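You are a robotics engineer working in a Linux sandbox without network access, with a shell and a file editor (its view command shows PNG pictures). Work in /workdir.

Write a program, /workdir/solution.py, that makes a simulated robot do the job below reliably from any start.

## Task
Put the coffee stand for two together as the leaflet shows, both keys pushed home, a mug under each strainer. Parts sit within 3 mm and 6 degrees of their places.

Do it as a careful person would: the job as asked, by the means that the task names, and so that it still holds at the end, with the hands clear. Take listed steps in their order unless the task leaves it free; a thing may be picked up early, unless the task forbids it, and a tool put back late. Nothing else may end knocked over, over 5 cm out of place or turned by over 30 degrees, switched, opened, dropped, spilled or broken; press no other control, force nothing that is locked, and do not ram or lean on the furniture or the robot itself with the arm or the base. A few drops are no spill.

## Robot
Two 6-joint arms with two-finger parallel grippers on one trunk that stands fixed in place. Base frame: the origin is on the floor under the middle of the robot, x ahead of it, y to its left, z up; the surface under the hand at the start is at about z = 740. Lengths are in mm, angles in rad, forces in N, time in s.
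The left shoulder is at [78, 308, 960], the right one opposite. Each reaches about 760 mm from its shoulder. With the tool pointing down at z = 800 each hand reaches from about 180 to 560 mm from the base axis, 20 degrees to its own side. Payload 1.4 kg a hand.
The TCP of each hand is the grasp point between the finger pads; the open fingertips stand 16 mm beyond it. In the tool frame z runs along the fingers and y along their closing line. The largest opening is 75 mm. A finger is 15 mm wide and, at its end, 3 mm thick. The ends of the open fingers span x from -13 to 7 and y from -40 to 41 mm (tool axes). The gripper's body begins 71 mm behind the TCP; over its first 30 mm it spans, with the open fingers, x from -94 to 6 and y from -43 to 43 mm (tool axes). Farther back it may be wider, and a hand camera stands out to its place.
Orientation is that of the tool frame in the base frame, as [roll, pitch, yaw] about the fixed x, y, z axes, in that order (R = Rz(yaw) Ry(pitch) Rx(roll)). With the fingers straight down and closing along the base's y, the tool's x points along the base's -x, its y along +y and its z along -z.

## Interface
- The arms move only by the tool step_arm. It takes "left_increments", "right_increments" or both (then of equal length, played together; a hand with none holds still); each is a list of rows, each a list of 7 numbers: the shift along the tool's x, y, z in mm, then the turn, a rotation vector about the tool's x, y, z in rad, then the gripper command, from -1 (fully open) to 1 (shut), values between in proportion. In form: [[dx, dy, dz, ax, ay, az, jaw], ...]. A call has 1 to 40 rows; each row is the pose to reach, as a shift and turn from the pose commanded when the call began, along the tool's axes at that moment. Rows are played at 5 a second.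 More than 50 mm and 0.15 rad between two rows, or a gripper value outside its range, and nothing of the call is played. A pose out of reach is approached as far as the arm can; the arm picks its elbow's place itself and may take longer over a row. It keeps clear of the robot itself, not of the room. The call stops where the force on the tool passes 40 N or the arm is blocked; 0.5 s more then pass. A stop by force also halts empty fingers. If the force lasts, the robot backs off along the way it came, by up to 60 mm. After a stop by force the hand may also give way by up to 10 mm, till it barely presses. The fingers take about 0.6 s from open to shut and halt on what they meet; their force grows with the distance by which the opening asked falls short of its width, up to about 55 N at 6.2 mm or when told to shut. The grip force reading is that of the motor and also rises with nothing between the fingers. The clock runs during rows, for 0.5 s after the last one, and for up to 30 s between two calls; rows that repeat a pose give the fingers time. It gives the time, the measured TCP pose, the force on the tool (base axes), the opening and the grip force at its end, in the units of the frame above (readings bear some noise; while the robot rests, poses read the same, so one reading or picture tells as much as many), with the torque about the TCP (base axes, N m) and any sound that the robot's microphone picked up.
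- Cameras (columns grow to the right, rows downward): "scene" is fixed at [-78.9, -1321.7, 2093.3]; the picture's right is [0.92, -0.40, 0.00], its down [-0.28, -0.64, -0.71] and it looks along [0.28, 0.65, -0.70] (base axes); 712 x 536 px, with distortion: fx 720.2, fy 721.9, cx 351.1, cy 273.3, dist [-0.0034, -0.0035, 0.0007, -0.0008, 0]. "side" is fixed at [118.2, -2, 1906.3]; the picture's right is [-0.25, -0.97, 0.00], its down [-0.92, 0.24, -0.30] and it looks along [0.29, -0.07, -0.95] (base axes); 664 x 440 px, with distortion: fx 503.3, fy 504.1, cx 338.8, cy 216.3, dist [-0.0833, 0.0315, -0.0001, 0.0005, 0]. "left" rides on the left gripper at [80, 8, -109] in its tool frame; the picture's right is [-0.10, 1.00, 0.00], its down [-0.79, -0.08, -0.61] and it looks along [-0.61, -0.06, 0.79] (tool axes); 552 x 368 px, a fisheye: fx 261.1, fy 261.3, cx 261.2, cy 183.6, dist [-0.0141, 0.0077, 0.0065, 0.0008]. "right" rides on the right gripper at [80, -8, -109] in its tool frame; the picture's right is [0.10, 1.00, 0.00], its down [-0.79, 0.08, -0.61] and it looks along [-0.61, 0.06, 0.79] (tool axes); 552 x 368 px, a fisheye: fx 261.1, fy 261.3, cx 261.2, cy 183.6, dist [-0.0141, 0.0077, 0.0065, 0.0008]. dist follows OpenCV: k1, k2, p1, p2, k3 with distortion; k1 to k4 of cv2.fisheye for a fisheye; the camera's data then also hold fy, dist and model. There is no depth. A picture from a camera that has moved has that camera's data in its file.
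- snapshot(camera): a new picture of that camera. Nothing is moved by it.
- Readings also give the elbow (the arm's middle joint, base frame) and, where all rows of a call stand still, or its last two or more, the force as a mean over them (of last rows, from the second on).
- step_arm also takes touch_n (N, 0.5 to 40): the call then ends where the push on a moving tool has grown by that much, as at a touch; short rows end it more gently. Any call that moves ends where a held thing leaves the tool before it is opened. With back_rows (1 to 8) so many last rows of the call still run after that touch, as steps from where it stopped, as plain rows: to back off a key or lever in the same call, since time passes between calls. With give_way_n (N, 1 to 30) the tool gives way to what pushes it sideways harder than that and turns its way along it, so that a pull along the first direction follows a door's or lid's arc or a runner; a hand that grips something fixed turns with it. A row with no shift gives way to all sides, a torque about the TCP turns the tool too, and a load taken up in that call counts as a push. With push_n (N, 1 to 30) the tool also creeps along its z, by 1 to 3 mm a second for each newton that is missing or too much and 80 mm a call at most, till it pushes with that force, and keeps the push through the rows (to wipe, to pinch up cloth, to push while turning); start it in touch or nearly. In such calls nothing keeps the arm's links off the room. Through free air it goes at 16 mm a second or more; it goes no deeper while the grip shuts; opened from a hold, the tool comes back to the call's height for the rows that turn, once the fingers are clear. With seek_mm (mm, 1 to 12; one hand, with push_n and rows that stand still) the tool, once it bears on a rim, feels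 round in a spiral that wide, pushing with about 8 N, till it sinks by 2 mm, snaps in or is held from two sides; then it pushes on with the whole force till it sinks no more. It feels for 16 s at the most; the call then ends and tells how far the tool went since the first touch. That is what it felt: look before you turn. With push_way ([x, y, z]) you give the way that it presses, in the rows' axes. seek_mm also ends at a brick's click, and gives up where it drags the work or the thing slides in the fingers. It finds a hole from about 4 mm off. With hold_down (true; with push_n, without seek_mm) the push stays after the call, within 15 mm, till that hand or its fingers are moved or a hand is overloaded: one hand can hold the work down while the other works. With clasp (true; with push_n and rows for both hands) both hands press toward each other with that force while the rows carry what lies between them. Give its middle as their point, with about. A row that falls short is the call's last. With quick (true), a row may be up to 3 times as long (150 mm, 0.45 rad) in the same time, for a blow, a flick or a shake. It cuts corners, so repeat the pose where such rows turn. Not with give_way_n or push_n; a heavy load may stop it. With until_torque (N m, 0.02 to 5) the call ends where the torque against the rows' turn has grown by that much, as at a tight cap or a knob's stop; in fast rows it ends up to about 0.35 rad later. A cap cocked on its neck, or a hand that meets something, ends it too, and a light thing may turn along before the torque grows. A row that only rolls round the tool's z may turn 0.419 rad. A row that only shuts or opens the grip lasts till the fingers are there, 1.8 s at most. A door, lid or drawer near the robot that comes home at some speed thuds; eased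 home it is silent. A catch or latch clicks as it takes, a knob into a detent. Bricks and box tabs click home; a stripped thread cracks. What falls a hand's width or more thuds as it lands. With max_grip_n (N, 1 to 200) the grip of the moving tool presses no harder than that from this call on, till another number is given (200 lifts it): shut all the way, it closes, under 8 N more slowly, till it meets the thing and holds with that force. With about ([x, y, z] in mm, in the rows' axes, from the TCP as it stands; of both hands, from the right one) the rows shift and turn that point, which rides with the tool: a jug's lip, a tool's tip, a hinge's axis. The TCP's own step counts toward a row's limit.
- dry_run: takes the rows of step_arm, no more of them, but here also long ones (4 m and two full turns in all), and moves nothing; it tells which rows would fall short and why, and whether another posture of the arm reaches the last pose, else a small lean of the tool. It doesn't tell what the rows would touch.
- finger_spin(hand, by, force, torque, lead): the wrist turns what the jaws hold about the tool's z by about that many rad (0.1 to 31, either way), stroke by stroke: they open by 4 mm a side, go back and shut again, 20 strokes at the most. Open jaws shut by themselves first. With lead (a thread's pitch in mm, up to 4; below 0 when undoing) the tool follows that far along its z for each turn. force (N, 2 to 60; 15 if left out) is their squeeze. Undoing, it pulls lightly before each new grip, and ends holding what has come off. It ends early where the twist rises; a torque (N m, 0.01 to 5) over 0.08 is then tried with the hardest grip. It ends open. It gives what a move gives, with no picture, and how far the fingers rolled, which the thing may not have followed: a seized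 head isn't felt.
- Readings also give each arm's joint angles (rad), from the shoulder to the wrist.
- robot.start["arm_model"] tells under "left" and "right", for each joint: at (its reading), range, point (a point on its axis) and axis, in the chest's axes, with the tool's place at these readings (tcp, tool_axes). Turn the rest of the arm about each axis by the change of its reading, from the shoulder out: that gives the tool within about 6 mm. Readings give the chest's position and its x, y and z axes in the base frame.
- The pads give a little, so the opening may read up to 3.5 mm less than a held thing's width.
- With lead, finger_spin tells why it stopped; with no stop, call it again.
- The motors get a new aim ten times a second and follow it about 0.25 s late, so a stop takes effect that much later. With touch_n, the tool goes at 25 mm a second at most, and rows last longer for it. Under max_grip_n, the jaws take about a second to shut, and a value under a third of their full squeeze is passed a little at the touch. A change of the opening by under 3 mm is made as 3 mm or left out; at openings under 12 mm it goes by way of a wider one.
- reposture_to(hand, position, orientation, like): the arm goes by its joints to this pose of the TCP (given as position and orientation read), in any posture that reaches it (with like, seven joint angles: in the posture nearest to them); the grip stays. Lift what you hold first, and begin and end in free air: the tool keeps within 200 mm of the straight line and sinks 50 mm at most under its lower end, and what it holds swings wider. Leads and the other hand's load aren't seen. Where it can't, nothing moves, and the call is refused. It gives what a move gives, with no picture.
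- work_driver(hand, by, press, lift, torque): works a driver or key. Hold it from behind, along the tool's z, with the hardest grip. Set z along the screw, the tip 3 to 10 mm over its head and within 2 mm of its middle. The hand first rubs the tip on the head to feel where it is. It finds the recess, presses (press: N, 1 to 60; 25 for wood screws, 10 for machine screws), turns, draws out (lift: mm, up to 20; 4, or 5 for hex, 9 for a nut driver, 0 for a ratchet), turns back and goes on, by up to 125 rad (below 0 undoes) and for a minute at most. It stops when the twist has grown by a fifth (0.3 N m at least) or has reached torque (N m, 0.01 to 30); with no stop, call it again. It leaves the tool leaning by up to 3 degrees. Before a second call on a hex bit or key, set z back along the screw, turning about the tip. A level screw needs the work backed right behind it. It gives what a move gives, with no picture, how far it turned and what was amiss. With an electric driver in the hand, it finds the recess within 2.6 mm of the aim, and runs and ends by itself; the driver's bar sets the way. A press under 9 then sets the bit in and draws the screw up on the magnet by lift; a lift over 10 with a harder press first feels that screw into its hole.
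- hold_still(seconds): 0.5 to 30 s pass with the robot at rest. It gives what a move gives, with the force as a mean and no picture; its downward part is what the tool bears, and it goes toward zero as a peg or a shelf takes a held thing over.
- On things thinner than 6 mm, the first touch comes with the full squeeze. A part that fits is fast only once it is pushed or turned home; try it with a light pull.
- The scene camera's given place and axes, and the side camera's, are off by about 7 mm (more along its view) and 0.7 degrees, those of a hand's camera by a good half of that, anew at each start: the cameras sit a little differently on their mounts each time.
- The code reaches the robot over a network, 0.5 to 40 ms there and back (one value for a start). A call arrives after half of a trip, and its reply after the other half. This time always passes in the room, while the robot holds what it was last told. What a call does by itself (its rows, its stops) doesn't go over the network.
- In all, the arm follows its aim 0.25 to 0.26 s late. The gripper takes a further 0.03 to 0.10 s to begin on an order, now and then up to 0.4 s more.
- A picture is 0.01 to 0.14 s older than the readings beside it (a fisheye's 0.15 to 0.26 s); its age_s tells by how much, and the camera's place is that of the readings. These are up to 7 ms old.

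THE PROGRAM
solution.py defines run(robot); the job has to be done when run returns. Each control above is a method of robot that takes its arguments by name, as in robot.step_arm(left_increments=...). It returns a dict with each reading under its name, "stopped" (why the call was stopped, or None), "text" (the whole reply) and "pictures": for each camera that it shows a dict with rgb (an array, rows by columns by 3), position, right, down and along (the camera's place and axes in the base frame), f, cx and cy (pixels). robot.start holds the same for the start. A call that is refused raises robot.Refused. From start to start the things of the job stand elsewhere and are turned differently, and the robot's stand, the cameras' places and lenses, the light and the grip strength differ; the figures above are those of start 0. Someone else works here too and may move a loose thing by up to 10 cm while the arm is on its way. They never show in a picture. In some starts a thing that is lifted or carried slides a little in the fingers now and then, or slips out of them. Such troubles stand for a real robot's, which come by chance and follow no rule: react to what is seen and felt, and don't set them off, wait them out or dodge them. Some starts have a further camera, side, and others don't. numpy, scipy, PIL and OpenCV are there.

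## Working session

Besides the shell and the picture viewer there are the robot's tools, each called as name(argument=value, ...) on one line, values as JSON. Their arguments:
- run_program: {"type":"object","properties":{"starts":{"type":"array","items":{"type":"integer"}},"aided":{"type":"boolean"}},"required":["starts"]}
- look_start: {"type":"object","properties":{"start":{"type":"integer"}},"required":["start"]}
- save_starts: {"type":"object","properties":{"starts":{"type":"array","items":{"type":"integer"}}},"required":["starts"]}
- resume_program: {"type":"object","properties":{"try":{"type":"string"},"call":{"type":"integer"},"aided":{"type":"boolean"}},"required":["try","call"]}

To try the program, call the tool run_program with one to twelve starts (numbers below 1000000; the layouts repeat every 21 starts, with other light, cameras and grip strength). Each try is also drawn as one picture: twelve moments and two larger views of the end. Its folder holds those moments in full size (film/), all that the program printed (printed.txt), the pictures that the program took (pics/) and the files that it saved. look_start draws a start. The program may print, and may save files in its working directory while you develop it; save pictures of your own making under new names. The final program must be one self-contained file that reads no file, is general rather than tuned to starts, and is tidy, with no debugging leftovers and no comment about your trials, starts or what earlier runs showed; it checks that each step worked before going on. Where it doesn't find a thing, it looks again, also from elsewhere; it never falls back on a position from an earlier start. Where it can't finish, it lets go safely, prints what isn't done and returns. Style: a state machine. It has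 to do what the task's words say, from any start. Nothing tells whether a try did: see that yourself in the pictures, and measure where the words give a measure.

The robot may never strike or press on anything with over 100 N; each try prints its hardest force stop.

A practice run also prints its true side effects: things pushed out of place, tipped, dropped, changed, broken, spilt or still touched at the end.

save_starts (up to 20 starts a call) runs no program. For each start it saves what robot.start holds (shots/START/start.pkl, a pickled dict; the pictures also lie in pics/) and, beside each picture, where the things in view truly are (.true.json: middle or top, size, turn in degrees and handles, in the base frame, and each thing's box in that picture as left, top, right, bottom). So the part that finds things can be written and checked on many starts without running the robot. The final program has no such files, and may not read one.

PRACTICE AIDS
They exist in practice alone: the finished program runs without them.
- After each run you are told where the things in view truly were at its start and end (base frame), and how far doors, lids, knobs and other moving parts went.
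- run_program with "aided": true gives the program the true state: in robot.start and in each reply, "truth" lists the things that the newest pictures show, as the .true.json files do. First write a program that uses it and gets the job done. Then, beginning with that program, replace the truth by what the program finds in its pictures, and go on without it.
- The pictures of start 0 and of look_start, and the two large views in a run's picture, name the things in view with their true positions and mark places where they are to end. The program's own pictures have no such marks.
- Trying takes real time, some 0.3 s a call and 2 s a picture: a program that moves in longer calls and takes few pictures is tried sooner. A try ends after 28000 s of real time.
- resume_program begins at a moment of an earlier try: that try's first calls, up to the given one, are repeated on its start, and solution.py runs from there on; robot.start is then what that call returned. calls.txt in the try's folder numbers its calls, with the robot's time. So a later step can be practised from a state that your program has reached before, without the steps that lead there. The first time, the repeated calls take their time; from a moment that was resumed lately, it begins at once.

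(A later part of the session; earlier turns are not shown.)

```bash
cd /workdir; cat src/h_arm.py src/f_parts.py
```

```text
# --------------------------------------------------------------------------------------------------- motion

class Trouble(Exception):
    """A step didn't work out."""


def between(start, end, shares):
    step = to_twist(inverse(start) @ end)
    return start @ from_twist(np.multiply.outer(shares, step))


class Arm:
    """Moves one arm. Its joints are soft, so fine moves are corrected by the readings as they go."""

    def __init__(self, robot, world, hand):
        self.robot, self.world, self.hand, self.limb = robot, world, hand, world.limbs[hand]
        self.aim, self.gap, self.goal = self.limb.reading, self.limb.gap, None

    def send(self, aims, gaps=None):
        """Commands these poses, a row each, and openings with them. Tells whether all were played."""
        gaps = np.full(len(aims), self.gap) if gaps is None else gaps
        rows = np.c_[to_twist(inverse(self.aim) @ aims), np.clip(1 - gaps / 37.5, -1, 1)]
        reply = self.robot.step_arm(**{self.hand + "_increments": rows.tolist()})
        self.world.read(reply)
        played = not reply["stopped"] and "as far as the arm can" not in reply["text"]
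        self.aim, self.gap, self.goal = aims[-1] if played else self.limb.reading, gaps[-1], None
        return played

    def play(self, aims):
        played = self.send(aims)
        if self.limb.held and not self.grips():
            raise Trouble(f"the {self.limb.held.name} has left the fingers")
        if not played:
            raise Trouble(f"the {self.hand} arm was stopped")

    def grips(self):
        return self.limb.gap > self.limb.grasp.widths / 2 - 1

    def rest(self):
        self.play(self.aim[None])

    def set_gap(self, gap):
        if abs(self.gap - gap) > 1.5:
            self.send(np.repeat([self.aim], 3, 0), np.full(3, gap))

    def pinch(self, step, gap):
        """Closes to an opening while the tool makes a step, squeezes, and eases off again. Gives the least gap."""
        shares = np.minimum(np.arange(1, 19) / 14, 1)
        gaps = self.gap + shares * (gap - self.gap) - 8 * (np.arange(18) >= 14)
        self.send(between(self.aim, self.aim @ step, shares), gaps)
        least = self.limb.gap
        self.ease_open(15)
        return least

    def ease_open(self, by):
        """Opens the fingers bit by bit, so that nothing springs back."""
        gaps = np.repeat(self.limb.gap + np.arange(-3, by, 3.2), 3).clip(0, 75)
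        self.send(np.repeat([self.aim], len(gaps), 0), gaps)

    def first_in_reach(self, *goals):
        return next((goal for goal in goals if self.limb.linkage.reach(goal)[1] > 0.03), goals[-1])

    def travel(self, goal, scene):
        """Takes the tool through free space to a pose; the closer the quarters, the slower."""
        linkage = self.limb.linkage
        angles, room = linkage.reach(goal)
        tries = ((22, np.inf), (18, 200), (12, 100), (8, 100)) if room > 0 else ()
        found = next(filter(None, (route(self.limb, scene, angles, *terms) for terms in tries)), None)
        if not found:
            raise Trouble(f"the {self.hand} arm has no free way")
        path, clearance = loft(linkage.true_angles, found[0]), found[1]
        tools = forward(self.hand, path)[0]
        distance, angle = apart(tools[:-1], tools[1:])
        effort = np.r_[0, np.cumsum(np.maximum(distance / 42, angle / 6.2) / (clearance / 24).clip(0.3, 1))]
        marks = np.linspace(0, effort[-1], int(effort[-1]) + 2)[1:]
        aims = np.array([linkage.reading_at(angles) for angles in np.stack([np.interp(marks, effort, q) for q in path.T], 1)])
        aims = np.concatenate([between(self.aim, self.limb.reading, [0.5]), aims])
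        for some in np.array_split(aims, len(aims) // 21 + 1):
            self.play(some)

    def nudge(self, goal, rows=1, gain=0.7):
        """Commands the step from the last goal to a new one near by, and a share of what the tool still lacked."""
        linkage, reading = self.limb.linkage, self.limb.reading
        start = reading if self.goal is None else between(self.goal, reading, gain)
        target = linkage.reading_at(linkage.reach(goal)[0])
        angles = backward(self.hand, self.aim @ inverse(start) @ target)[0]
        aim = forward(self.hand, angles.clip(LOWEST + 0.005, HIGHEST - 0.005))[0]
        distance, angle = apart(self.aim, aim)
        rows = int(max(rows, distance / 15 + 1, angle / 4 + 1))
        self.play(between(self.aim, aim, np.arange(1, rows + 1) / rows))
        self.goal = target

    def settle(self, goal, within, point=(0, 0, 0), way=np.zeros(3)):
        """Corrects the tool's pose until a point that rides with it is within so many mm, or more along a way."""
        for _ in range(5):
            error = carry(self.limb.pose, [point])[0] - carry(goal, [point])[0]
            if length(error - 0.7 * way * (error @ way)) < within and apart(self.limb.pose, goal)[1] < 0.7 * within:
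                break
            self.nudge(goal, 2)

    def glide(self, goal, stride=12):
        """Goes straight to a pose in short steps."""
        start = self.limb.pose
        count = int(apart(start, goal)[0] / stride) + 1
        for step in between(start, goal, np.arange(1, count + 1) / count):
            self.nudge(step)

    def rock(self, way, point, degrees):
        """Turns the tool about a line along a way through a point, and takes it round a small circle across that."""
        hinge, first = pose(carry(self.limb.reading, [point])[0]), unit(np.cross(way, RANDOM.normal(size=3)))
        turned = hinge @ from_twist(np.r_[0, 0, 0, way * np.radians(degrees)]) @ inverse(hinge) @ self.aim
        circle = np.array([first, np.cross(way, first), -first, np.cross(first, way), first, 0 * way])
        self.play(pose(2.5 * circle) @ turned)

    def press(self, goal, way, point, gates=(), guided=-np.inf, end=-5, lead=11, rocking=0):
        """Creeps along a direction through a pose until something holds the tool back, and then eases off.

        Before each gate, a distance from the pose, it waits for a point that rides with the tool to come into line.
        Over the last guided mm the work leads the tool sideways, and the push may be firmer. The command runs ahead
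        of the tool by the lead at most. Held up before that, the tool rocks to and fro by ever more steps of so many
        degrees. Gives the distance by which the point stopped short.
        """
        def lack():
            return carry(goal, [point])[0] - carry(self.limb.pose, [point])[0]

        def advance(stride):
            moved = max(0, least - lack() @ way)
            return least - moved, max(0, ahead + stride - 2.5 * moved)

        ahead, touching, least, waits = 0, self.aim, lack() @ way, 0
        turns = [rocking * steps for steps in (-4, 3, -2, 1, 0) if rocking]
        while ahead < (18 if end < 0 and least < guided else lead) and least > end:
            if least < guided:
                goal = pose(way * (lack() @ way)) @ between(self.limb.pose, pose(-way * (lack() @ way)) @ goal, 0.7)
            short, stride = lack() @ way, 3.5
            if any(-1 < short - gate < 5 for gate in gates):
                stride = 2 * (waits > 6 or ahead > 4 or length(lack() - short * way) < 0.7)
            waits = (waits + (not stride)) * (stride < 3)
            if self.goal is not None:
                self.goal = pose(way * ((self.limb.reading - self.goal)[:3, 3] @ way)) @ self.goal
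            self.nudge(pose(way * (stride - short)) @ goal, gain=0.5)
            least, ahead = advance(stride)
            while turns and ahead >= lead and least > guided:
                self.rock(way, point, turns.pop())
                least, ahead = advance(0) if least - lack() @ way > 1 else (least, ahead)
                goal = pose(way * (lack() @ way)) @ self.limb.pose
            if ahead < 4.2:
                touching = self.aim
        self.play(between(self.aim, touching, [0.5, 1]))
        return least


# ---------------------------------------------------------------------------------------------------- parts

@dataclass
class Grasps:
    """Poses of the tool in a part's frame. Each has the width that it holds, the opening to come with, a cost,
    and for each of the EXITS whether the open hand gets clear of the part that way."""
    tools: np.ndarray
    widths: np.ndarray
    openings: np.ndarray
    costs: np.ndarray
    exits: np.ndarray

    def __getitem__(self, chosen):
        return Grasps(*(values[chosen] for values in vars(self).values()))

    def __add__(self, other):
        return Grasps(*map(np.concatenate, zip(vars(self).values(), vars(other).values())))

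    def __len__(self):
        return len(self.tools)


EXITS = np.array([rotation(Y, np.radians(angle))[:, Z] * -way for way in (58, 38) for angle in (0, 35, 70, -35)])


def pinches(frames, width, opening, cost=0.0, depths=(0,), tilts=np.arange(0, 360, 5)):
    """Grasps that close along the y axes of some frames, from all round, with their middles so far along the pads."""
    tilt, roll, depth = grid(tilts, (0, 180), depths)
    tools = flat(flat(frames)[:, None] @ (turn(Y, tilt) @ turn(Z, roll) @ shift(1.5, 0, -depth)))
    costs = np.add.outer(np.broadcast_to(cost, len(flat(frames))), 0.06 * (depth - min(depths))).ravel()
    ones = np.ones(len(tools))
    return Grasps(tools, width * ones, opening * ones, costs, np.ones((len(tools), len(EXITS)), bool))


def keeping_off(shape, least, grasps):
    """Those grasps in which the shut hand leaves a shape at least so much room."""
    balls = place_balls(grasps.tools, hand_balls("left", grasps.widths))
    return grasps[(shape.distance(balls[..., :3]) - balls[..., 3]).min(1) > least]


@dataclass(eq=False)
class Kind:
    """A kind of part."""
    name: str
    shape: Shape
    mass: float              # in kg
    rests: np.ndarray        # how it may lie over the table's top; the usual way comes first
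    twins: np.ndarray        # the turns that leave it the same
    lookalikes: np.ndarray   # the turns that leave it nearly the same
    entry: tuple             # where it sets out for its seat, in its own frame
    engagement: float        # how far it still has to go when it meets the seat's rim
    candidates: Grasps
    snug: bool = False       # whether its seat guides it
    host: str = "base"       # the part that its seat goes by
    short: float = 0         # how far from home the fingers have to leave it
    allowance: float = 3     # how far from its place it may be measured
    falls: tuple = ()        # stacks of turns with which it may land when it is dropped
    upsets: tuple = ()       # the turns that are then hard to tell from one another

    @cached_property
    def landings(self):
        """How it may lie over the table's top after a drop."""
        turns = np.concatenate([SAME[:0], *map(flat, self.falls)])
        return loft(self.rests, shift(z=-carry(turns, self.shape.corners)[..., Z].min(1)) @ turns)

    @cached_property
    def grasps(self):
        """The candidates whose open hand can come in clear of the part."""
        def clear(grasps, offset, least):
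            balls = place_balls(grasps.tools @ pose(offset), hand_balls("left", grasps.openings))
            room = self.shape.distance(balls[..., :3]) - balls[..., 3]
            return (room.min(1) > least) & (room[:, len(FINGER_BALLS):].min(1) > 8)

        kept = []
        for some in np.array_split(np.arange(len(self.candidates)), len(self.candidates) // 500 + 1):
            grasps = self.candidates[some]
            grasps = grasps[clear(grasps, (0, 0, 0), 1.8)]
            for index, way in enumerate(EXITS):
                for share, least in ((1, 10), (0.2, 1.8), (0.5, 1.8)):
                    left = np.flatnonzero(grasps.exits[:, index])
                    grasps.exits[left, index] = clear(grasps[left], share * way, least)
            kept.append(grasps[grasps.exits.any(1)])
        return sum(kept[1:], kept[0])


ALL_ROUND = turn(Z, np.arange(0, 360, 15))
BOTH_WAYS = turn(Z, [0, 180])
CROSSWISE = turn(Z, 90)
FROM_ABOVE = np.arange(120, 241, 5)
POST_HOLDS = np.arange(40, 190, 24)
GRIP_HOLDS = shift(0, [-60, -72], 84)[:, None] @ turn(Y, np.arange(0, 180, 10)) @ CROSSWISE
ENDS = np.array(SIDES)
SAME = pose()[None]
ANY_WAY = turn(Z, np.arange(0, 360, 5))
OVER = turn(X, 180)
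KINDS = {kind.name: kind for kind in (
    Kind("dish", DISH, 0.06, rests=SAME, twins=ALL_ROUND, lookalikes=SAME, entry=(0, 0, 22), engagement=5,
         candidates=pinches(shift(z=14) @ ALL_ROUND[:12], 70, 75, 0, (8, 11))
         + pinches(ALL_ROUND @ shift(0, 33, 13), 4, 26, 1.5, (10,), FROM_ABOVE)
         + pinches(ALL_ROUND @ shift(0, 33, 14.3), 4, 24, 2.5, (13,), FROM_ABOVE)
         + pinches(shift(z=5) @ ALL_ROUND[:12], 69, 75, 3, (8,), np.arange(-40, 41, 10)),
         falls=(OVER,), upsets=(shift(z=16) @ OVER,)),
    Kind("mug", MUG, 0.08, rests=SAME, twins=SAME, lookalikes=ANY_WAY, entry=(0, 0, 30), engagement=12,
         candidates=keeping_off(Shape("blue", MUG_HANDLE), 4,
                                pinches(shift(z=[38, 50])[:, None] @ ALL_ROUND[:12], 56, 74)
                                + pinches(ALL_ROUND @ shift(0, 26.5, 56), 4, 26, 1.5, (6,), FROM_ABOVE)),
         allowance=2.3, falls=(turn(Y, 90) @ turn(Z, [-58, 58, 100, -100, 180]), OVER), upsets=(shift(z=62) @ OVER,)),
    Kind("post", POST, 0.12, rests=shift(z=9) @ turn(Y, [-90]), twins=BOTH_WAYS,
         lookalikes=shift(z=[0, 215, 234]) @ turn(X, [0, 180, 180]), entry=(0, 0, 36), engagement=20,
         candidates=pinches(shift(z=POST_HOLDS), 50, 68, np.abs(POST_HOLDS - 112) / 120, (10, 13))
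         + pinches(shift(z=POST_HOLDS) @ CROSSWISE, 18, 45, np.abs(POST_HOLDS - 112) / 120),
         snug=True, falls=(turn(X, 90),)),
    Kind("board", BOARD, 0.18, rests=shift(z=[0, 12]), twins=SAME, lookalikes=BOTH_WAYS, entry=(0, 0, 55), engagement=39,
         candidates=pinches(shift(z=7) @ CROSSWISE, 40, 60, 0, (4, 8, 13))
         + pinches(shift(ENDS * 125.5, 0, 7) @ CROSSWISE, 65, 75, 1.5, (4, 8, 13))
         + pinches(shift(*grid(ENDS * CUP_X, ENDS * 46, [7])), 18, 42, 1.5, (4, 8, 13)), snug=True),
    Kind("key", KEY, 0.01, rests=SAME, twins=SAME, lookalikes=BOTH_WAYS, entry=(-27, 0, 0), engagement=13,
         candidates=pinches(shift([-16, -20], 0, 12), 18, 36, [0, 0.2], (6, 10))
         + pinches(shift(-16, 0, 12) @ turn(Z, [-42, 42]), 24, 42, 1.5, (6, 10))
         + pinches(shift(-15, 0, 15) @ turn(Z, [-56, -30, 30, 56]), 24, 40, 2.5, (11,), FROM_ABOVE)
         + pinches(shift(z=5) @ CROSSWISE, 48, 66, 2, (12, 14))
         + pinches(shift(-16, 0, 10) @ turn(X, 90), 20, 38, 2, (8, 11))
         + keeping_off(KEY, -1, pinches(shift(4, 0, 7), 8, 28, 0.7, (10, 13))),
         snug=True, host="post", short=17, allowance=1.8, falls=(turn(X, [90, 180, 270]), turn(Y, -90)),
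         upsets=tuple(shift(z=10) @ turn(X, [90, 180, 270]) @ shift(z=-10))),
    Kind("crest", CREST, 0.02, rests=shift(z=[4]), twins=BOTH_WAYS, lookalikes=SAME, entry=(0, 0, 25), engagement=12,
         candidates=pinches(shift([0, -20, 20, -32, 32], 0, [54, 48, 48, 34, 34]), 8, 30, [0, 0.2, 0.2, 0.5, 0.5], (0, 7))
         + pinches(shift(z=32) @ turn(X, 90), 64, 75, 3, (12.5, 14)),
         snug=True, host="board", falls=(turn(X, 90),)),
    Kind("strainer", STRAINER, 0.03, rests=shift(z=[27]), twins=SAME, lookalikes=ANY_WAY, entry=(0, 0, 82), engagement=40,
         candidates=keeping_off(STRAINER, -1, pinches(GRIP_HOLDS, 12, 36, 0, (6,), np.arange(0, 360, 10))),
         host="board", allowance=2.5, falls=(turn(Y, 69) @ turn(Z, [28, 152]), turn(X, 189.5))))}

# In the frame of a key's seat: pinches of its head against the tenon. They lean, so that the inner fingertip is
# over the blade and the outer one low on the head. They begin wide open and farther out, so that the inner finger
# stays by the tenon while the outer one pushes.
PINCH_LINE = shift(6, 0, 22.5) @ turn(Y, -9)
KEY_PINCHES = pinches(PINCH_LINE @ shift(-15) @ CROSSWISE, 29.5, 46, 0, (13,), np.arange(100, 261, 10))
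KEY_PINCHES.costs += 2 * (1 + KEY_PINCHES.tools[:, Z, Z])
KEY_REACHES = replace(KEY_PINCHES, tools=pose(-17.5 * PINCH_LINE[:3, X]) @ KEY_PINCHES.tools,
                      openings=np.full(len(KEY_PINCHES), 75.0))

# The leaflet's steps: each part's seat in the frame of the base, whose y axis points to the back.
FOOT, SHELF = 13.0, 222.0
STEPS = (
    ("dish", shift(ENDS * CUP_X, 0, 28)),
    ("mug", shift(ENDS * CUP_X, 0, 32.5) @ turn(Z, -90)),
    ("post", shift(ENDS * POST_X, 0, FOOT)),
    ("board", shift(z=[SHELF - 14])),
    ("key", BOTH_WAYS @ shift(-POST_X, 0, SHELF)),
    ("crest", shift(0, [CREST_Y], SHELF - 12)),
    ("strainer", shift(ENDS * CUP_X, 0, SHELF - 70)))
```

```bash
cd /workdir; cat src/g_plan.py; cat dev/tail.py
```

```text
# ------------------------------------------------------------------------------------------------- planning

FAR, ARM_MARGIN = 30.0, 20.0


class Scene:
    """What an arm has to keep clear of: the table, shapes at their poses, and balls."""

    def __init__(self, things, balls=()):
        self.shapes = [(thing.shape, thing.pose) for thing in things] + [(TRUNK, pose())]
        self.balls, self.floor, self.leeway = balls, TABLE, 0.0

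    def clearance(self, balls):
        """The free room round each ball, as far as FAR."""
        centres, radii = balls[..., :3].reshape(-1, 3), balls[..., 3].ravel()
        room = np.minimum(centres[:, Z] - self.floor, FAR + radii)
        for shape, placed in self.shapes:
            corners, near = carry(placed, shape.corners), np.arange(len(centres))
            middle, half = (corners.max(0) + corners.min(0)) / 2, np.ptp(corners, axis=0) / 2
            for axis in (Y, X, Z):
                near = near[np.abs(centres[near, axis] - middle[axis]) < half[axis] + room[near]]
            room[near] = np.minimum(room[near], shape.distance(carry(inverse(placed), centres[near])))
        if len(self.balls):
            room = np.minimum(room, (cdist(centres, self.balls[:, :3]) - self.balls[:, 3]).min(1))
        return (room - radii).reshape(balls.shape[:-1])


def posture_costs(linkage, scene, tools, in_hand):
    """How awkward poses of the tool are, by the room left to joints, fingers and arm; infinite where there is none."""
    angles, room = linkage.reach(tools)
    costs = np.full(len(tools), np.inf)
    good = np.flatnonzero(room > 0.05 - 0.035 * scene.leeway)
    for some in np.array_split(good, len(good) // 1000 + 1) if len(good) else ():
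        balls = arm_balls(linkage.hand, angles[some], in_hand[some] if in_hand.ndim == 3 else in_hand)
        clearance = scene.clearance(place_balls(linkage.stance, balls))
        fingers, rest = clearance[:, :len(FINGER_BALLS)].min(1), clearance[:, len(FINGER_BALLS):].min(1)
        cost = 0.1 / room[some].clip(0.03) + 2 / fingers.clip(1, 7) + 10 / rest.clip(1, 25)
        costs[some] = np.where((fingers > 1.5 - scene.leeway) & (rest > 6 - 4 * scene.leeway), cost, np.inf)
    return costs


def route(limb, scene, goal, margin, stride):
    """True joint angles, close together, from where the arm is to the goal, with the clearance at each; or None.

    The way keeps a margin, except near its ends, and prefers legs that are shorter than the stride.
    """
    linkage, in_hand = limb.linkage, limb.hand_and_load()

    def measure(angles):
        return scene.clearance(place_balls(linkage.stance, arm_balls(limb.hand, angles, in_hand))).min(-1)

    ends = np.array([linkage.true_angles, goal])
    tools, spare = forward(limb.hand, ends)[0], measure(ends)

    def wanted(angles):
        away = length(forward(limb.hand, angles)[0][:, None, :3, 3] - tools[:, :3, 3])
        return np.minimum((spare - 2 + 0.15 * away).min(1), margin)

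    raised = flat(shift(*grid((0, -50, -110), (-50, 0, 50), (30, 70, 130, 200)))[:, None] @ tools)
    raised, room = backward(limb.hand, raised)
    folded = np.repeat(ends, 18, 0)
    folded[:, 1:4] = np.tile(np.radians(np.transpose(grid((-20, 5, 30), (60, 100, 140), (20, 70)))), (2, 1))
    nodes = loft(ends, raised[room > 0.1], folded)
    pairs = nodes[RANDOM.integers(len(nodes), size=(2, 150))]
    mixed = pairs[0] + RANDOM.random((150, 6)) * (pairs[1] - pairs[0]) + RANDOM.normal(size=(150, 6)) * 0.25
    nodes = loft(nodes, mixed.clip(LOWEST + [0, 0.2, 0.5, 0.2, 0.3, 0.1], HIGHEST - [0, 0.2, 0.3, 0.2, 0.3, 0.1]))
    nodes = nodes[measure(nodes) > wanted(nodes)]
    travel = cdist(*[nodes * [450, 450, 350, 260, 220, 130]] * 2)
    weights, checked = travel * (1 + travel / stride) + 30, {}
    while len(checked) < 250:
        _, parents = dijkstra(weights, indices=1, return_predecessors=True)
        if parents[0] < 0:
            break
        legs, at = [], 0
        while at != 1:
            leg = at, parents[at]
            if leg not in checked:
                angles = np.linspace(*nodes[list(leg)], int(travel[leg] / 14) + 2)[1:]
                checked[leg] = angles, measure(angles)
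                if (checked[leg][1] < wanted(angles)).any():
                    weights[leg] = weights[leg[::-1]] = np.inf
                    break
            legs.append(checked[leg])
            at = parents[at]
        else:
            return tuple(map(np.concatenate, zip(*legs)))
    return None


@dataclass
class Move:
    """A hand takes a part by a grasp to a goal: its seat, a stop on the way, or the other hand's grasp."""
    cost: float
    hand: str
    grasp: Grasps
    ending: str
    goal: np.ndarray
    taker: Grasps = None


def exit_costs(linkage, scene, tools, grasps):
    """For grasps at these poses: the cost of the first of the EXITS that is free, and which one that is."""
    costs, chosen = np.full(len(tools), np.inf), np.zeros(len(tools), int)
    for index, way in enumerate(EXITS):
        left = np.flatnonzero((costs > 2 + 0.1 * index) & grasps.exits[:, index])
        worst = np.zeros(len(left))
        for share in (1, 0.6, 0.25):
            balls = hand_balls(linkage.hand, grasps.openings[left])
            worst = np.maximum(worst, posture_costs(linkage, scene, tools[left] @ pose(share * way), balls))
            better = worst + 0.1 * index < costs[left]
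            left, worst = left[better], worst[better]
        costs[left], chosen[left] = worst + 0.1 * index, index
    return costs, chosen


def shortlist(costs, count):
    """Marks a varied choice of the cheaper ones among finite costs."""
    chosen = np.argsort(costs + RANDOM.exponential(2, costs.shape), None)[:count]
    return np.isin(np.arange(costs.size), chosen).reshape(costs.shape) & np.isfinite(costs)


class Planner:
    """Finds the first move of the cheapest chain that takes a part from where it is to one of some seats."""
    STOP, HAND_OVER = 2.5, 3.0

    def __init__(self, world, part, scene, avoided=()):
        self.world, self.part, self.kind, self.scene = world, part, part.kind, scene
        self.grasps = self.kind.grasps
        holder = world.holder(part)
        if holder:
            self.grasps += replace(holder.grasp, tools=inverse(part.frame.local))[None]
            self.taking = np.full((2, len(self.grasps)), np.inf)
            self.taking[HANDS.index(holder.hand), -1] = 0
        else:
            self.taking = self.costs(part.pose[None], (0, 0, world.lift(part)))[0]
        for hand, tool in avoided:
            distance, angle = apart(self.grasps.tools, tool)
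            self.taking[HANDS.index(hand), (distance < 15) & (angle < 20)] += 2

    def costs(self, placements, way, wanted=True):
        """For each placement, hand and grasp: the cost of coming in open and of leaving along a way, or back."""
        result = np.full((len(placements), 2, len(self.grasps)), np.inf, np.float32)
        for side, hand in enumerate(HANDS):
            linkage = self.world.limbs[hand].linkage
            place, index = np.nonzero(np.broadcast_to(wanted, result.shape)[:, side])
            tools = placements[place] @ self.grasps.tools[index]
            ways, worst = np.broadcast_to(way, (len(placements), 3))[place], np.zeros(len(place))
            left = np.flatnonzero(linkage.reach(tools)[1] > 0)
            for share in (0, 1, 0.4) if np.any(way) else (0,):
                balls = hand_balls(hand, (self.grasps.widths if share else self.grasps.openings)[index[left]])
                cost = posture_costs(linkage, self.scene, pose(share * ways[left]) @ tools[left], balls)
                worst[left] = np.maximum(worst[left], cost)
                left = left[np.isfinite(cost)]
            leaving = exit_costs(linkage, self.scene, tools[left], self.grasps[index[left]])[0]
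            result[place[left], side, index[left]] = np.maximum(worst[left], leaving)
        return result + np.float32(self.grasps.costs)

    def cheapest(self, costs, goals, ending):
        total = costs + self.taking
        goal, side, grasp = np.unravel_index(total.argmin(), total.shape)
        return Move(total.min(), HANDS[side], self.grasps[grasp], ending, goals[goal])

    def plan(self, seats, stops, stop_first=False):
        """The first move, or None. Stops are places where the part can be put down and taken anew."""
        twins = self.kind.twins[:1] if len(self.kind.twins) > 2 else self.kind.twins
        seats = flat(seats[:, None] @ self.kind.twins)
        ways = seats[:, :3, :3] @ self.kind.entry
        direct = self.costs(seats, ways, shortlist(self.taking, 300 if len(twins) < len(self.kind.twins) else 9999))
        best = self.cheapest(direct + (np.inf if stop_first else 0), seats, "seat")
        if best.cost <= self.taking.min() + self.STOP + 3.5:
            return best if np.isfinite(best.cost) else None
        some = slice(None, None, len(self.kind.twins) // len(twins))
        to_go = self.costs(seats[some], ways[some]).min(0)
        moves = [] if stop_first else [best, self.hand_over(self.taking, to_go)[0]]
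        for extra in (0, 250):
            if extra:
                to_go = np.minimum(to_go, self.hand_over(np.zeros(to_go.shape), to_go, 120)[1])
            via = self.by_stops(stops, to_go, extra)
            moves += [self.cheapest(via, stops, "stop")] if len(stops) else []
            if extra:
                onward = np.minimum(via.min(0, initial=np.inf), np.inf if stop_first else to_go)
                moves.append(self.hand_over(self.taking, onward)[0])
            if any(np.isfinite(move.cost) for move in moves):
                return min(moves, key=lambda move: move.cost)
        return None

    def by_stops(self, stops, to_go, extra):
        """For each stop, hand and grasp: the cost of putting the part down there and going on, by more stops or not."""
        wanted = shortlist(self.taking, 70) | shortlist(to_go, 70) | shortlist(np.zeros(to_go.shape), extra)
        stopping = self.costs(stops, (0, 0, self.world.lift(self.part)), wanted)
        for _ in range(3):
            via = stopping + (stopping + to_go).min((1, 2))[:, None, None] + self.STOP
            to_go = np.minimum(to_go, via.min(0, initial=np.inf))
        return via

    def hand_over(self, so_far, to_go, count=40):
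        """The cheapest move that passes the part, in the air, from grasps with these costs so far to grasps with
        these still to go; and for each giving grasp the cost of going on in that way."""
        best, grasps, onward = Move(np.inf, "", None, "hand", None), self.grasps, np.full(to_go.shape, np.inf)
        spots = shift(*grid((300, 380), (-110, 0, 110), (1000, 1080)))
        goals = spots[RANDOM.integers(len(spots), size=300)] @ pose(axes=Rotation.random(300, RANDOM).as_matrix())
        goals = goals @ pose(-self.kind.shape.middle)
        goals = goals[self.scene.clearance(place_balls(goals, self.kind.shape.skin)).min(1) > 25]
        for side, hand in enumerate(HANDS):
            givers, takers = np.flatnonzero(shortlist(so_far[side], count)), np.flatnonzero(shortlist(to_go[1 - side], 40))
            if not len(givers) or not len(takers):
                continue
            giving = place_balls(grasps.tools[givers], hand_balls(hand, grasps.openings[givers]))
            taking = place_balls(grasps.tools[takers], hand_balls(OTHER[hand], grasps.openings[takers]))
            gaps = np.array([gap_between(balls, taking) for balls in giving])
            wanted = np.zeros(to_go.shape, bool)
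            wanted[side, givers], wanted[1 - side, takers] = gaps.max(1) > 10, gaps.max(0) > 10
            costs = self.costs(goals, (0, 0, 0), wanted)
            total = ((costs[:, side] + so_far[side])[:, givers, None] + self.HAND_OVER
                     + (costs[:, 1 - side] + to_go[1 - side])[:, None, takers]
                     + np.where(gaps > 10, 20 / gaps.clip(1, 40), np.inf))
            onward[side, givers] = total.min((0, 2))
            for index in np.argsort(total, None)[:200]:
                goal, giver, taker = np.unravel_index(index, total.shape)
                move = Move(total.flat[index], hand, grasps[givers[giver]], "hand", goals[goal], grasps[takers[taker]])
                if move.cost < best.cost and self.arms_apart(move):
                    best = move
        return best, onward

    def arms_apart(self, move):
        """Whether the arms keep clear of each other while the one comes in for a part and the other leaves it."""
        def balls(hand, grasp, share):
            linkage = self.world.limbs[hand].linkage
            angles = linkage.reach(move.goal @ grasp.tools @ pose(share * EXITS[grasp.exits.argmax()]))[0]
            return place_balls(linkage.stance, arm_balls(hand, angles, hand_balls(hand, grasp.openings)))

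        for first, second in ((0, 0), (0, 0.5), (0, 1), (0.5, 0), (1, 0)):
            giving, taking = balls(move.hand, move.grasp, first), balls(OTHER[move.hand], move.taker, second)
            rest = len(FINGER_BALLS)
            if gap_between(giving, taking) < 10 or gap_between(giving[rest:], taking[rest:]) < 30:
                return False
        return True


def gap_between(balls, others):
    """The least gap between some balls and each stack of others."""
    gaps = cdist(others[..., :3].reshape(-1, 3), balls[:, :3]) - balls[:, 3]
    return (gaps.min(1).reshape(others.shape[:-1]) - others[..., 3]).min(-1)


def vantages(world, hand, scene, points, beside=None):
    """Poses of the tool, best first, from which its camera shows some points; if asked, across another's view."""
    limb, middle, size = world.limbs[hand], points.mean(0), length(np.ptp(points, axis=0))
    yaw, pitch, roll, way = grid(np.arange(0, 360, 20), (0, 20, 40, 60, 80), (-90, -45, 0, 45, 90), (50, 100, 160, 230))
    tools = pointing(middle, yaw, pitch, roll) @ shift(-35, 0, -way)
    in_hand = hand_balls(hand, 75.0) + [0, 0, 0, 12]
    costs = posture_costs(limb.linkage, scene, tools, in_hand) + np.abs(way - 50 - size / 4) / 60
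    eyes = (tools @ limb.camera.local)[:, :3, 3]
    sights = unit(eyes - middle)
    costs += 2 * np.abs(sights[:, Z] - (0.8 if beside is None else 0.5)) + RANDOM.random(len(costs)) * 0.7
    if beside is not None:
        costs += 4 * np.abs(sights @ unit(beside - middle)) ** 2
    best = np.argsort(costs)[:min(60, np.isfinite(costs).sum())]
    shapes = [(thing.shape, thing.pose) for thing in world.present()]
    blockers, points = Blockers(shapes, world.limbs[OTHER[hand]].balls()), RANDOM.permutation(points)[:60]
    hidden = np.array([blockers.hide(eyes[index], points + 25 * sights[index]).mean() for index in best])
    return tools[best[np.argsort(costs[best] + 5 * hidden)]]


# ===== development tail (not part of the final program) =====
import os, pickle, sys, time, traceback
os.environ.setdefault("OMP_NUM_THREADS", "1")
np.set_printoptions(precision=1, suppress=True, linewidth=170)
_G = globals()
_SH = {id(v): k for k, v in _G.items() if isinstance(v, Shape)}
_SH.update({id(f): ("F", i) for i, f in enumerate(FINGERS)})

class _P(pickle.Pickler):
    def persistent_id(self, o):
        if isinstance(o, type) and _G.get(o.__name__) is o and o.__module__ == Shape.__module__: return ("cls", o.__name__)
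        if isinstance(o, Shape): return ("shape", _SH[id(o)])
        if isinstance(o, Kind): return ("kind", o.name)
        if isinstance(o, Spy): return ("robot",)
class _U(pickle.Unpickler):
    robot = None
    def persistent_load(self, p):
        if p[0] == "cls": return _G[p[1]]
        if p[0] == "shape": return _G[p[1]] if isinstance(p[1], str) else FINGERS[p[1][1]]
        if p[0] == "kind": return KINDS[p[1]]
        return self.robot
def load_state(f, robot=None):
    u = _U(open(f, "rb")); u.robot = robot; return u.load()

_LOG = None
def log(*a):
    global _LOG
    _LOG = _LOG or open("log.txt", "a"); print(*a, file=_LOG, flush=True)

class Spy:
    def __init__(s, robot, n=0):
        s.r, s.n, s.start, s.Refused, s.clock, s.truth, s.calls = robot, n, robot.start, robot.Refused, 0, {}, open("calls.pkl", "ab")
    def __getattr__(s, name):
        def f(**k):
            r = getattr(s.r, name)(**k); s.n += 1; s.last = r; s.clock = r.get("clock", s.clock)
            if name == "step_arm":
                h = "left" if "left_increments" in k else "right"; rows = np.array(k[h + "_increments"])
                odd = r["stopped"] or "as far as" in r["text"] or "sound" in r["text"] or "hear" in r["text"] or len(k) > 1
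                log(f"  #{s.n} {s.clock:.1f} {h[0]} n{len(rows)} d{rows[-1,:3]} p{np.array(r[h+'_position'])} F{np.array(r[h+'_contact_force'])} g{r[h+'_finger_gap']} {r[h+'_gripper_force']}", {a: b for a, b in k.items() if "incr" not in a} or "", ("\n!! " + str(r["stopped"]) + " | " + " ".join(l for l in r["text"].splitlines() if not l.startswith(("left_", "right_", "chest", "clock")))) if odd else "")
            pickle.dump((s.n, name, k, {a: b for a, b in r.items() if a != "pictures"}), s.calls); s.calls.flush()
            return r
        return f

_NAMES = {'stand base': 'base', 'top board': 'board', 'wooden key': 'key', 'painted crest': 'crest', 'drip dish': 'dish', 'blue enamel mug': 'mug', 'strainer cone': 'strainer', 'stand post': 'post'}
def draw(world, view, sc=2):
    im = cv2.resize(np.ascontiguousarray((255 * (view.rgb / 230).clip(0, 1) ** .7).astype('uint8')[..., ::-1]), None, fx=sc, fy=sc, interpolation=cv2.INTER_CUBIC)
    bl = world.blockers(view.frame); C = inverse(view.frame.pose)
    for t in [t for t in world.present() if t.shape.clear] + [t for t in view.fits if t.name == "finger"]:
        e = visible_edges(view, t.shape, C @ t.pose, bl(t), 3); u = view.pixels(carry(C @ t.pose, e.points)); f = view.fits.get(t)
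        col = (255, 255, 0) if f is None else (0, 255, 0) if f.quality > GOOD_FIT else (255, 0, 255)
        for a in u: cv2.circle(im, tuple(np.round(((a + .5) * sc - .5) * 16).astype(int)), 7, col, -1, cv2.LINE_AA, 4)
        if f and len(u): cv2.putText(im, f'{f.quality:.2f}', tuple((u.mean(0) * sc).astype(int)), 0, .45, (0, 255, 255), 1)
    return im
def degs(t): return np.r_[t[:3], np.degrees(t[3:])]

_look, _enter, _plan = Assembly.look, Assembly.enter, Assembly.plan
def _dlook(self, camera, *a, **k):
    w = self.world; before = {t: (t.status, t.pose) for t in w.things}; b0 = self.base.pose; t0 = time.time()
    os.makedirs("ck", exist_ok=True); os.makedirs("ov", exist_ok=True)
    if DUMP: _P(open(f"ck/look{self.robot.n + 1 + (camera in HANDS and not w.still):04d}.pkl", "wb")).dump((self, camera))
    view = _look(self, camera, *a, **k)
    if DUMP: pickle.dump(self.robot.last["pictures"][camera], open(f"ck/pic{self.robot.n:04d}.pkl", "wb"))
    txt = " ".join(f"{t.name[:3]}:{f.quality:.2f}/{f.points}" for t, f in view.fits.items())
    chg = " ".join(f"{t.name}:{before[t][0]}>{t.status}" if before[t][0] != t.status else f"{t.name}~{apart(inverse(b0) @ before[t][1], inverse(self.base.pose) @ t.pose)[0]:.0f}" for t in w.things if before[t][0] != t.status or t.status != "missing" and apart(inverse(b0) @ before[t][1], inverse(self.base.pose) @ t.pose)[0] > 4)
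    log(f"LOOK #{self.robot.n} {camera} {time.time() - t0:.1f}s", txt, "|", chg)
    p = self.part
    if p is not None and p.status != "missing":
        rel = inverse(self.base.pose) @ p.pose; rows = adjoint(inverse(p.pose)) @ (p.frame.jacobian() - self.base.frame.jacobian())
        line = f"     {p.name} {p.status} in base {degs(to_twist(rel))} sd {np.array2string(degs(np.sqrt(np.diag(w.belief.about(rows)))), precision=2)}"
        if p.status == "held": line += f" off grasp {degs(to_twist(inverse(w.holder(p).grasp.tools) @ inverse(p.frame.local)))}"
        log(line)
    tr = self.robot.last.get("truth"); tr = tr if isinstance(tr, list) else (tr or {}).get("things", [])
    for t in tr:
        if _NAMES.get(t["name"]) == "base": self.robot.truth["base"] = t
    if p is not None and p.status != "missing" and "base" in self.robot.truth:
        b = self.robot.truth["base"]; B = pose([*b["centre"][:2], 740]) @ turn(Z, b["yaw"])
        if B[:3, 1] @ self.base.pose[:3, 1] < 0: B = B @ turn(Z, 180)
        mine = carry(inverse(self.base.pose) @ p.pose, [p.shape.middle])[0]
        c = [(carry(inverse(B), [t["centre"]])[0], t) for t in tr if _NAMES.get(t["name"]) == p.name]
        if c:
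            at, t = min(c, key=lambda e: length(e[0] - mine))
            log(f"     TRUTH {at} yaw {(t['yaw'] - b['yaw'] + 180) % 360 - 180} tilt {t['tilt']} est-truth {mine - at} base {b['centre'][:2]} {b['yaw']}")
    cv2.imwrite(f"ov/{self.robot.n:04d}.jpg", draw(w, view), [1, 88])
    return view
def _denter(self, state):
    os.makedirs("ck", exist_ok=True)
    _P(open(f"ck/{self.robot.n:04d}_{state.__name__}.pkl", "wb")).dump((self, state.__name__))
    log(f"STATE #{self.robot.n} t={self.robot.clock:.0f} real={time.time() - _T0:.0f} {state.__name__} {self.part.name if self.part else ''}")
    if STOP_AT and STOP_AT(self, state.__name__): return None
    try: return _enter(self, state)
    except Trouble as e: log("TROUBLE", e); raise
def _dplan(self, part, *a, **k):
    t0 = time.time(); m = _plan(self, part, *a, **k)
    log(f"PLAN {part.name} {time.time() - t0:.1f}s", m and f"{m.hand} w{m.grasp.widths:.0f} tcp{m.grasp.tools[:3, 3]} z{np.array2string(m.grasp.tools[:3, 2], precision=2)} > {m.ending} {m.goal[:3, 3]} cost {m.cost:.1f}")
    return m
Assembly.look, Assembly.enter, Assembly.plan = _dlook, _denter, _dplan
RESUME, STOP_AT, DUMP, EXPERIMENT, _T0 = None, None, True, None, time.time()

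def run(robot):
    try:
        if RESUME:
            spy = Spy(robot, int(os.path.basename(RESUME)[:4])); machine, state = load_state(RESUME, spy)
            for a in machine.arms.values(): a.__dict__.setdefault("goal", None)
            if "left_position" in robot.start: machine.world.read(robot.start)
            if EXPERIMENT: return EXPERIMENT(machine)
            machine.run(getattr(machine, state))
        else: Assembly(Spy(robot)).run()
    except Exception:
        log(traceback.format_exc()); print(traceback.format_exc()[-100:])
    log(f"END real={time.time() - _T0:.0f}")
START = int(os.getcwd().split("start")[-1]) if "start" in os.getcwd() else -1
def skip(*names):
    global STEPS
    STEPS = tuple(s for s in STEPS if s[0] not in names) + tuple(s for s in STEPS if s[0] in names)
def limit(seconds, troubles=6):
    global STOP_AT
    Assembly.PATIENCE = troubles
    STOP_AT = lambda m, s: time.time() - _T0 > seconds
def drops(*names):
    todo, _play = list(names), Arm.play
    def play(arm, aims):
        p = arm.limb.held
        if p and p.name in todo and len(aims) >= 7 and sys._getframe(2).f_code.co_name in ("bring", "hand_over"):
            todo.remove(p.name); k = int(RANDOM.integers(3, max(4, len(aims) // 2 + 1))); log("DROP", p.name, "at row", k, "of", len(aims), (aims[k] @ p.frame.local)[:3, 3])
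            gaps = np.zeros(len(aims) + 3); gaps[k:k + 3] = min(75, arm.limb.gap + 12)
            arm.send(np.concatenate([aims, aims[-1:], aims[-1:], aims[-1:]]), gaps); return arm.rest()
        return _play(arm, aims)
    Arm.play = play
```

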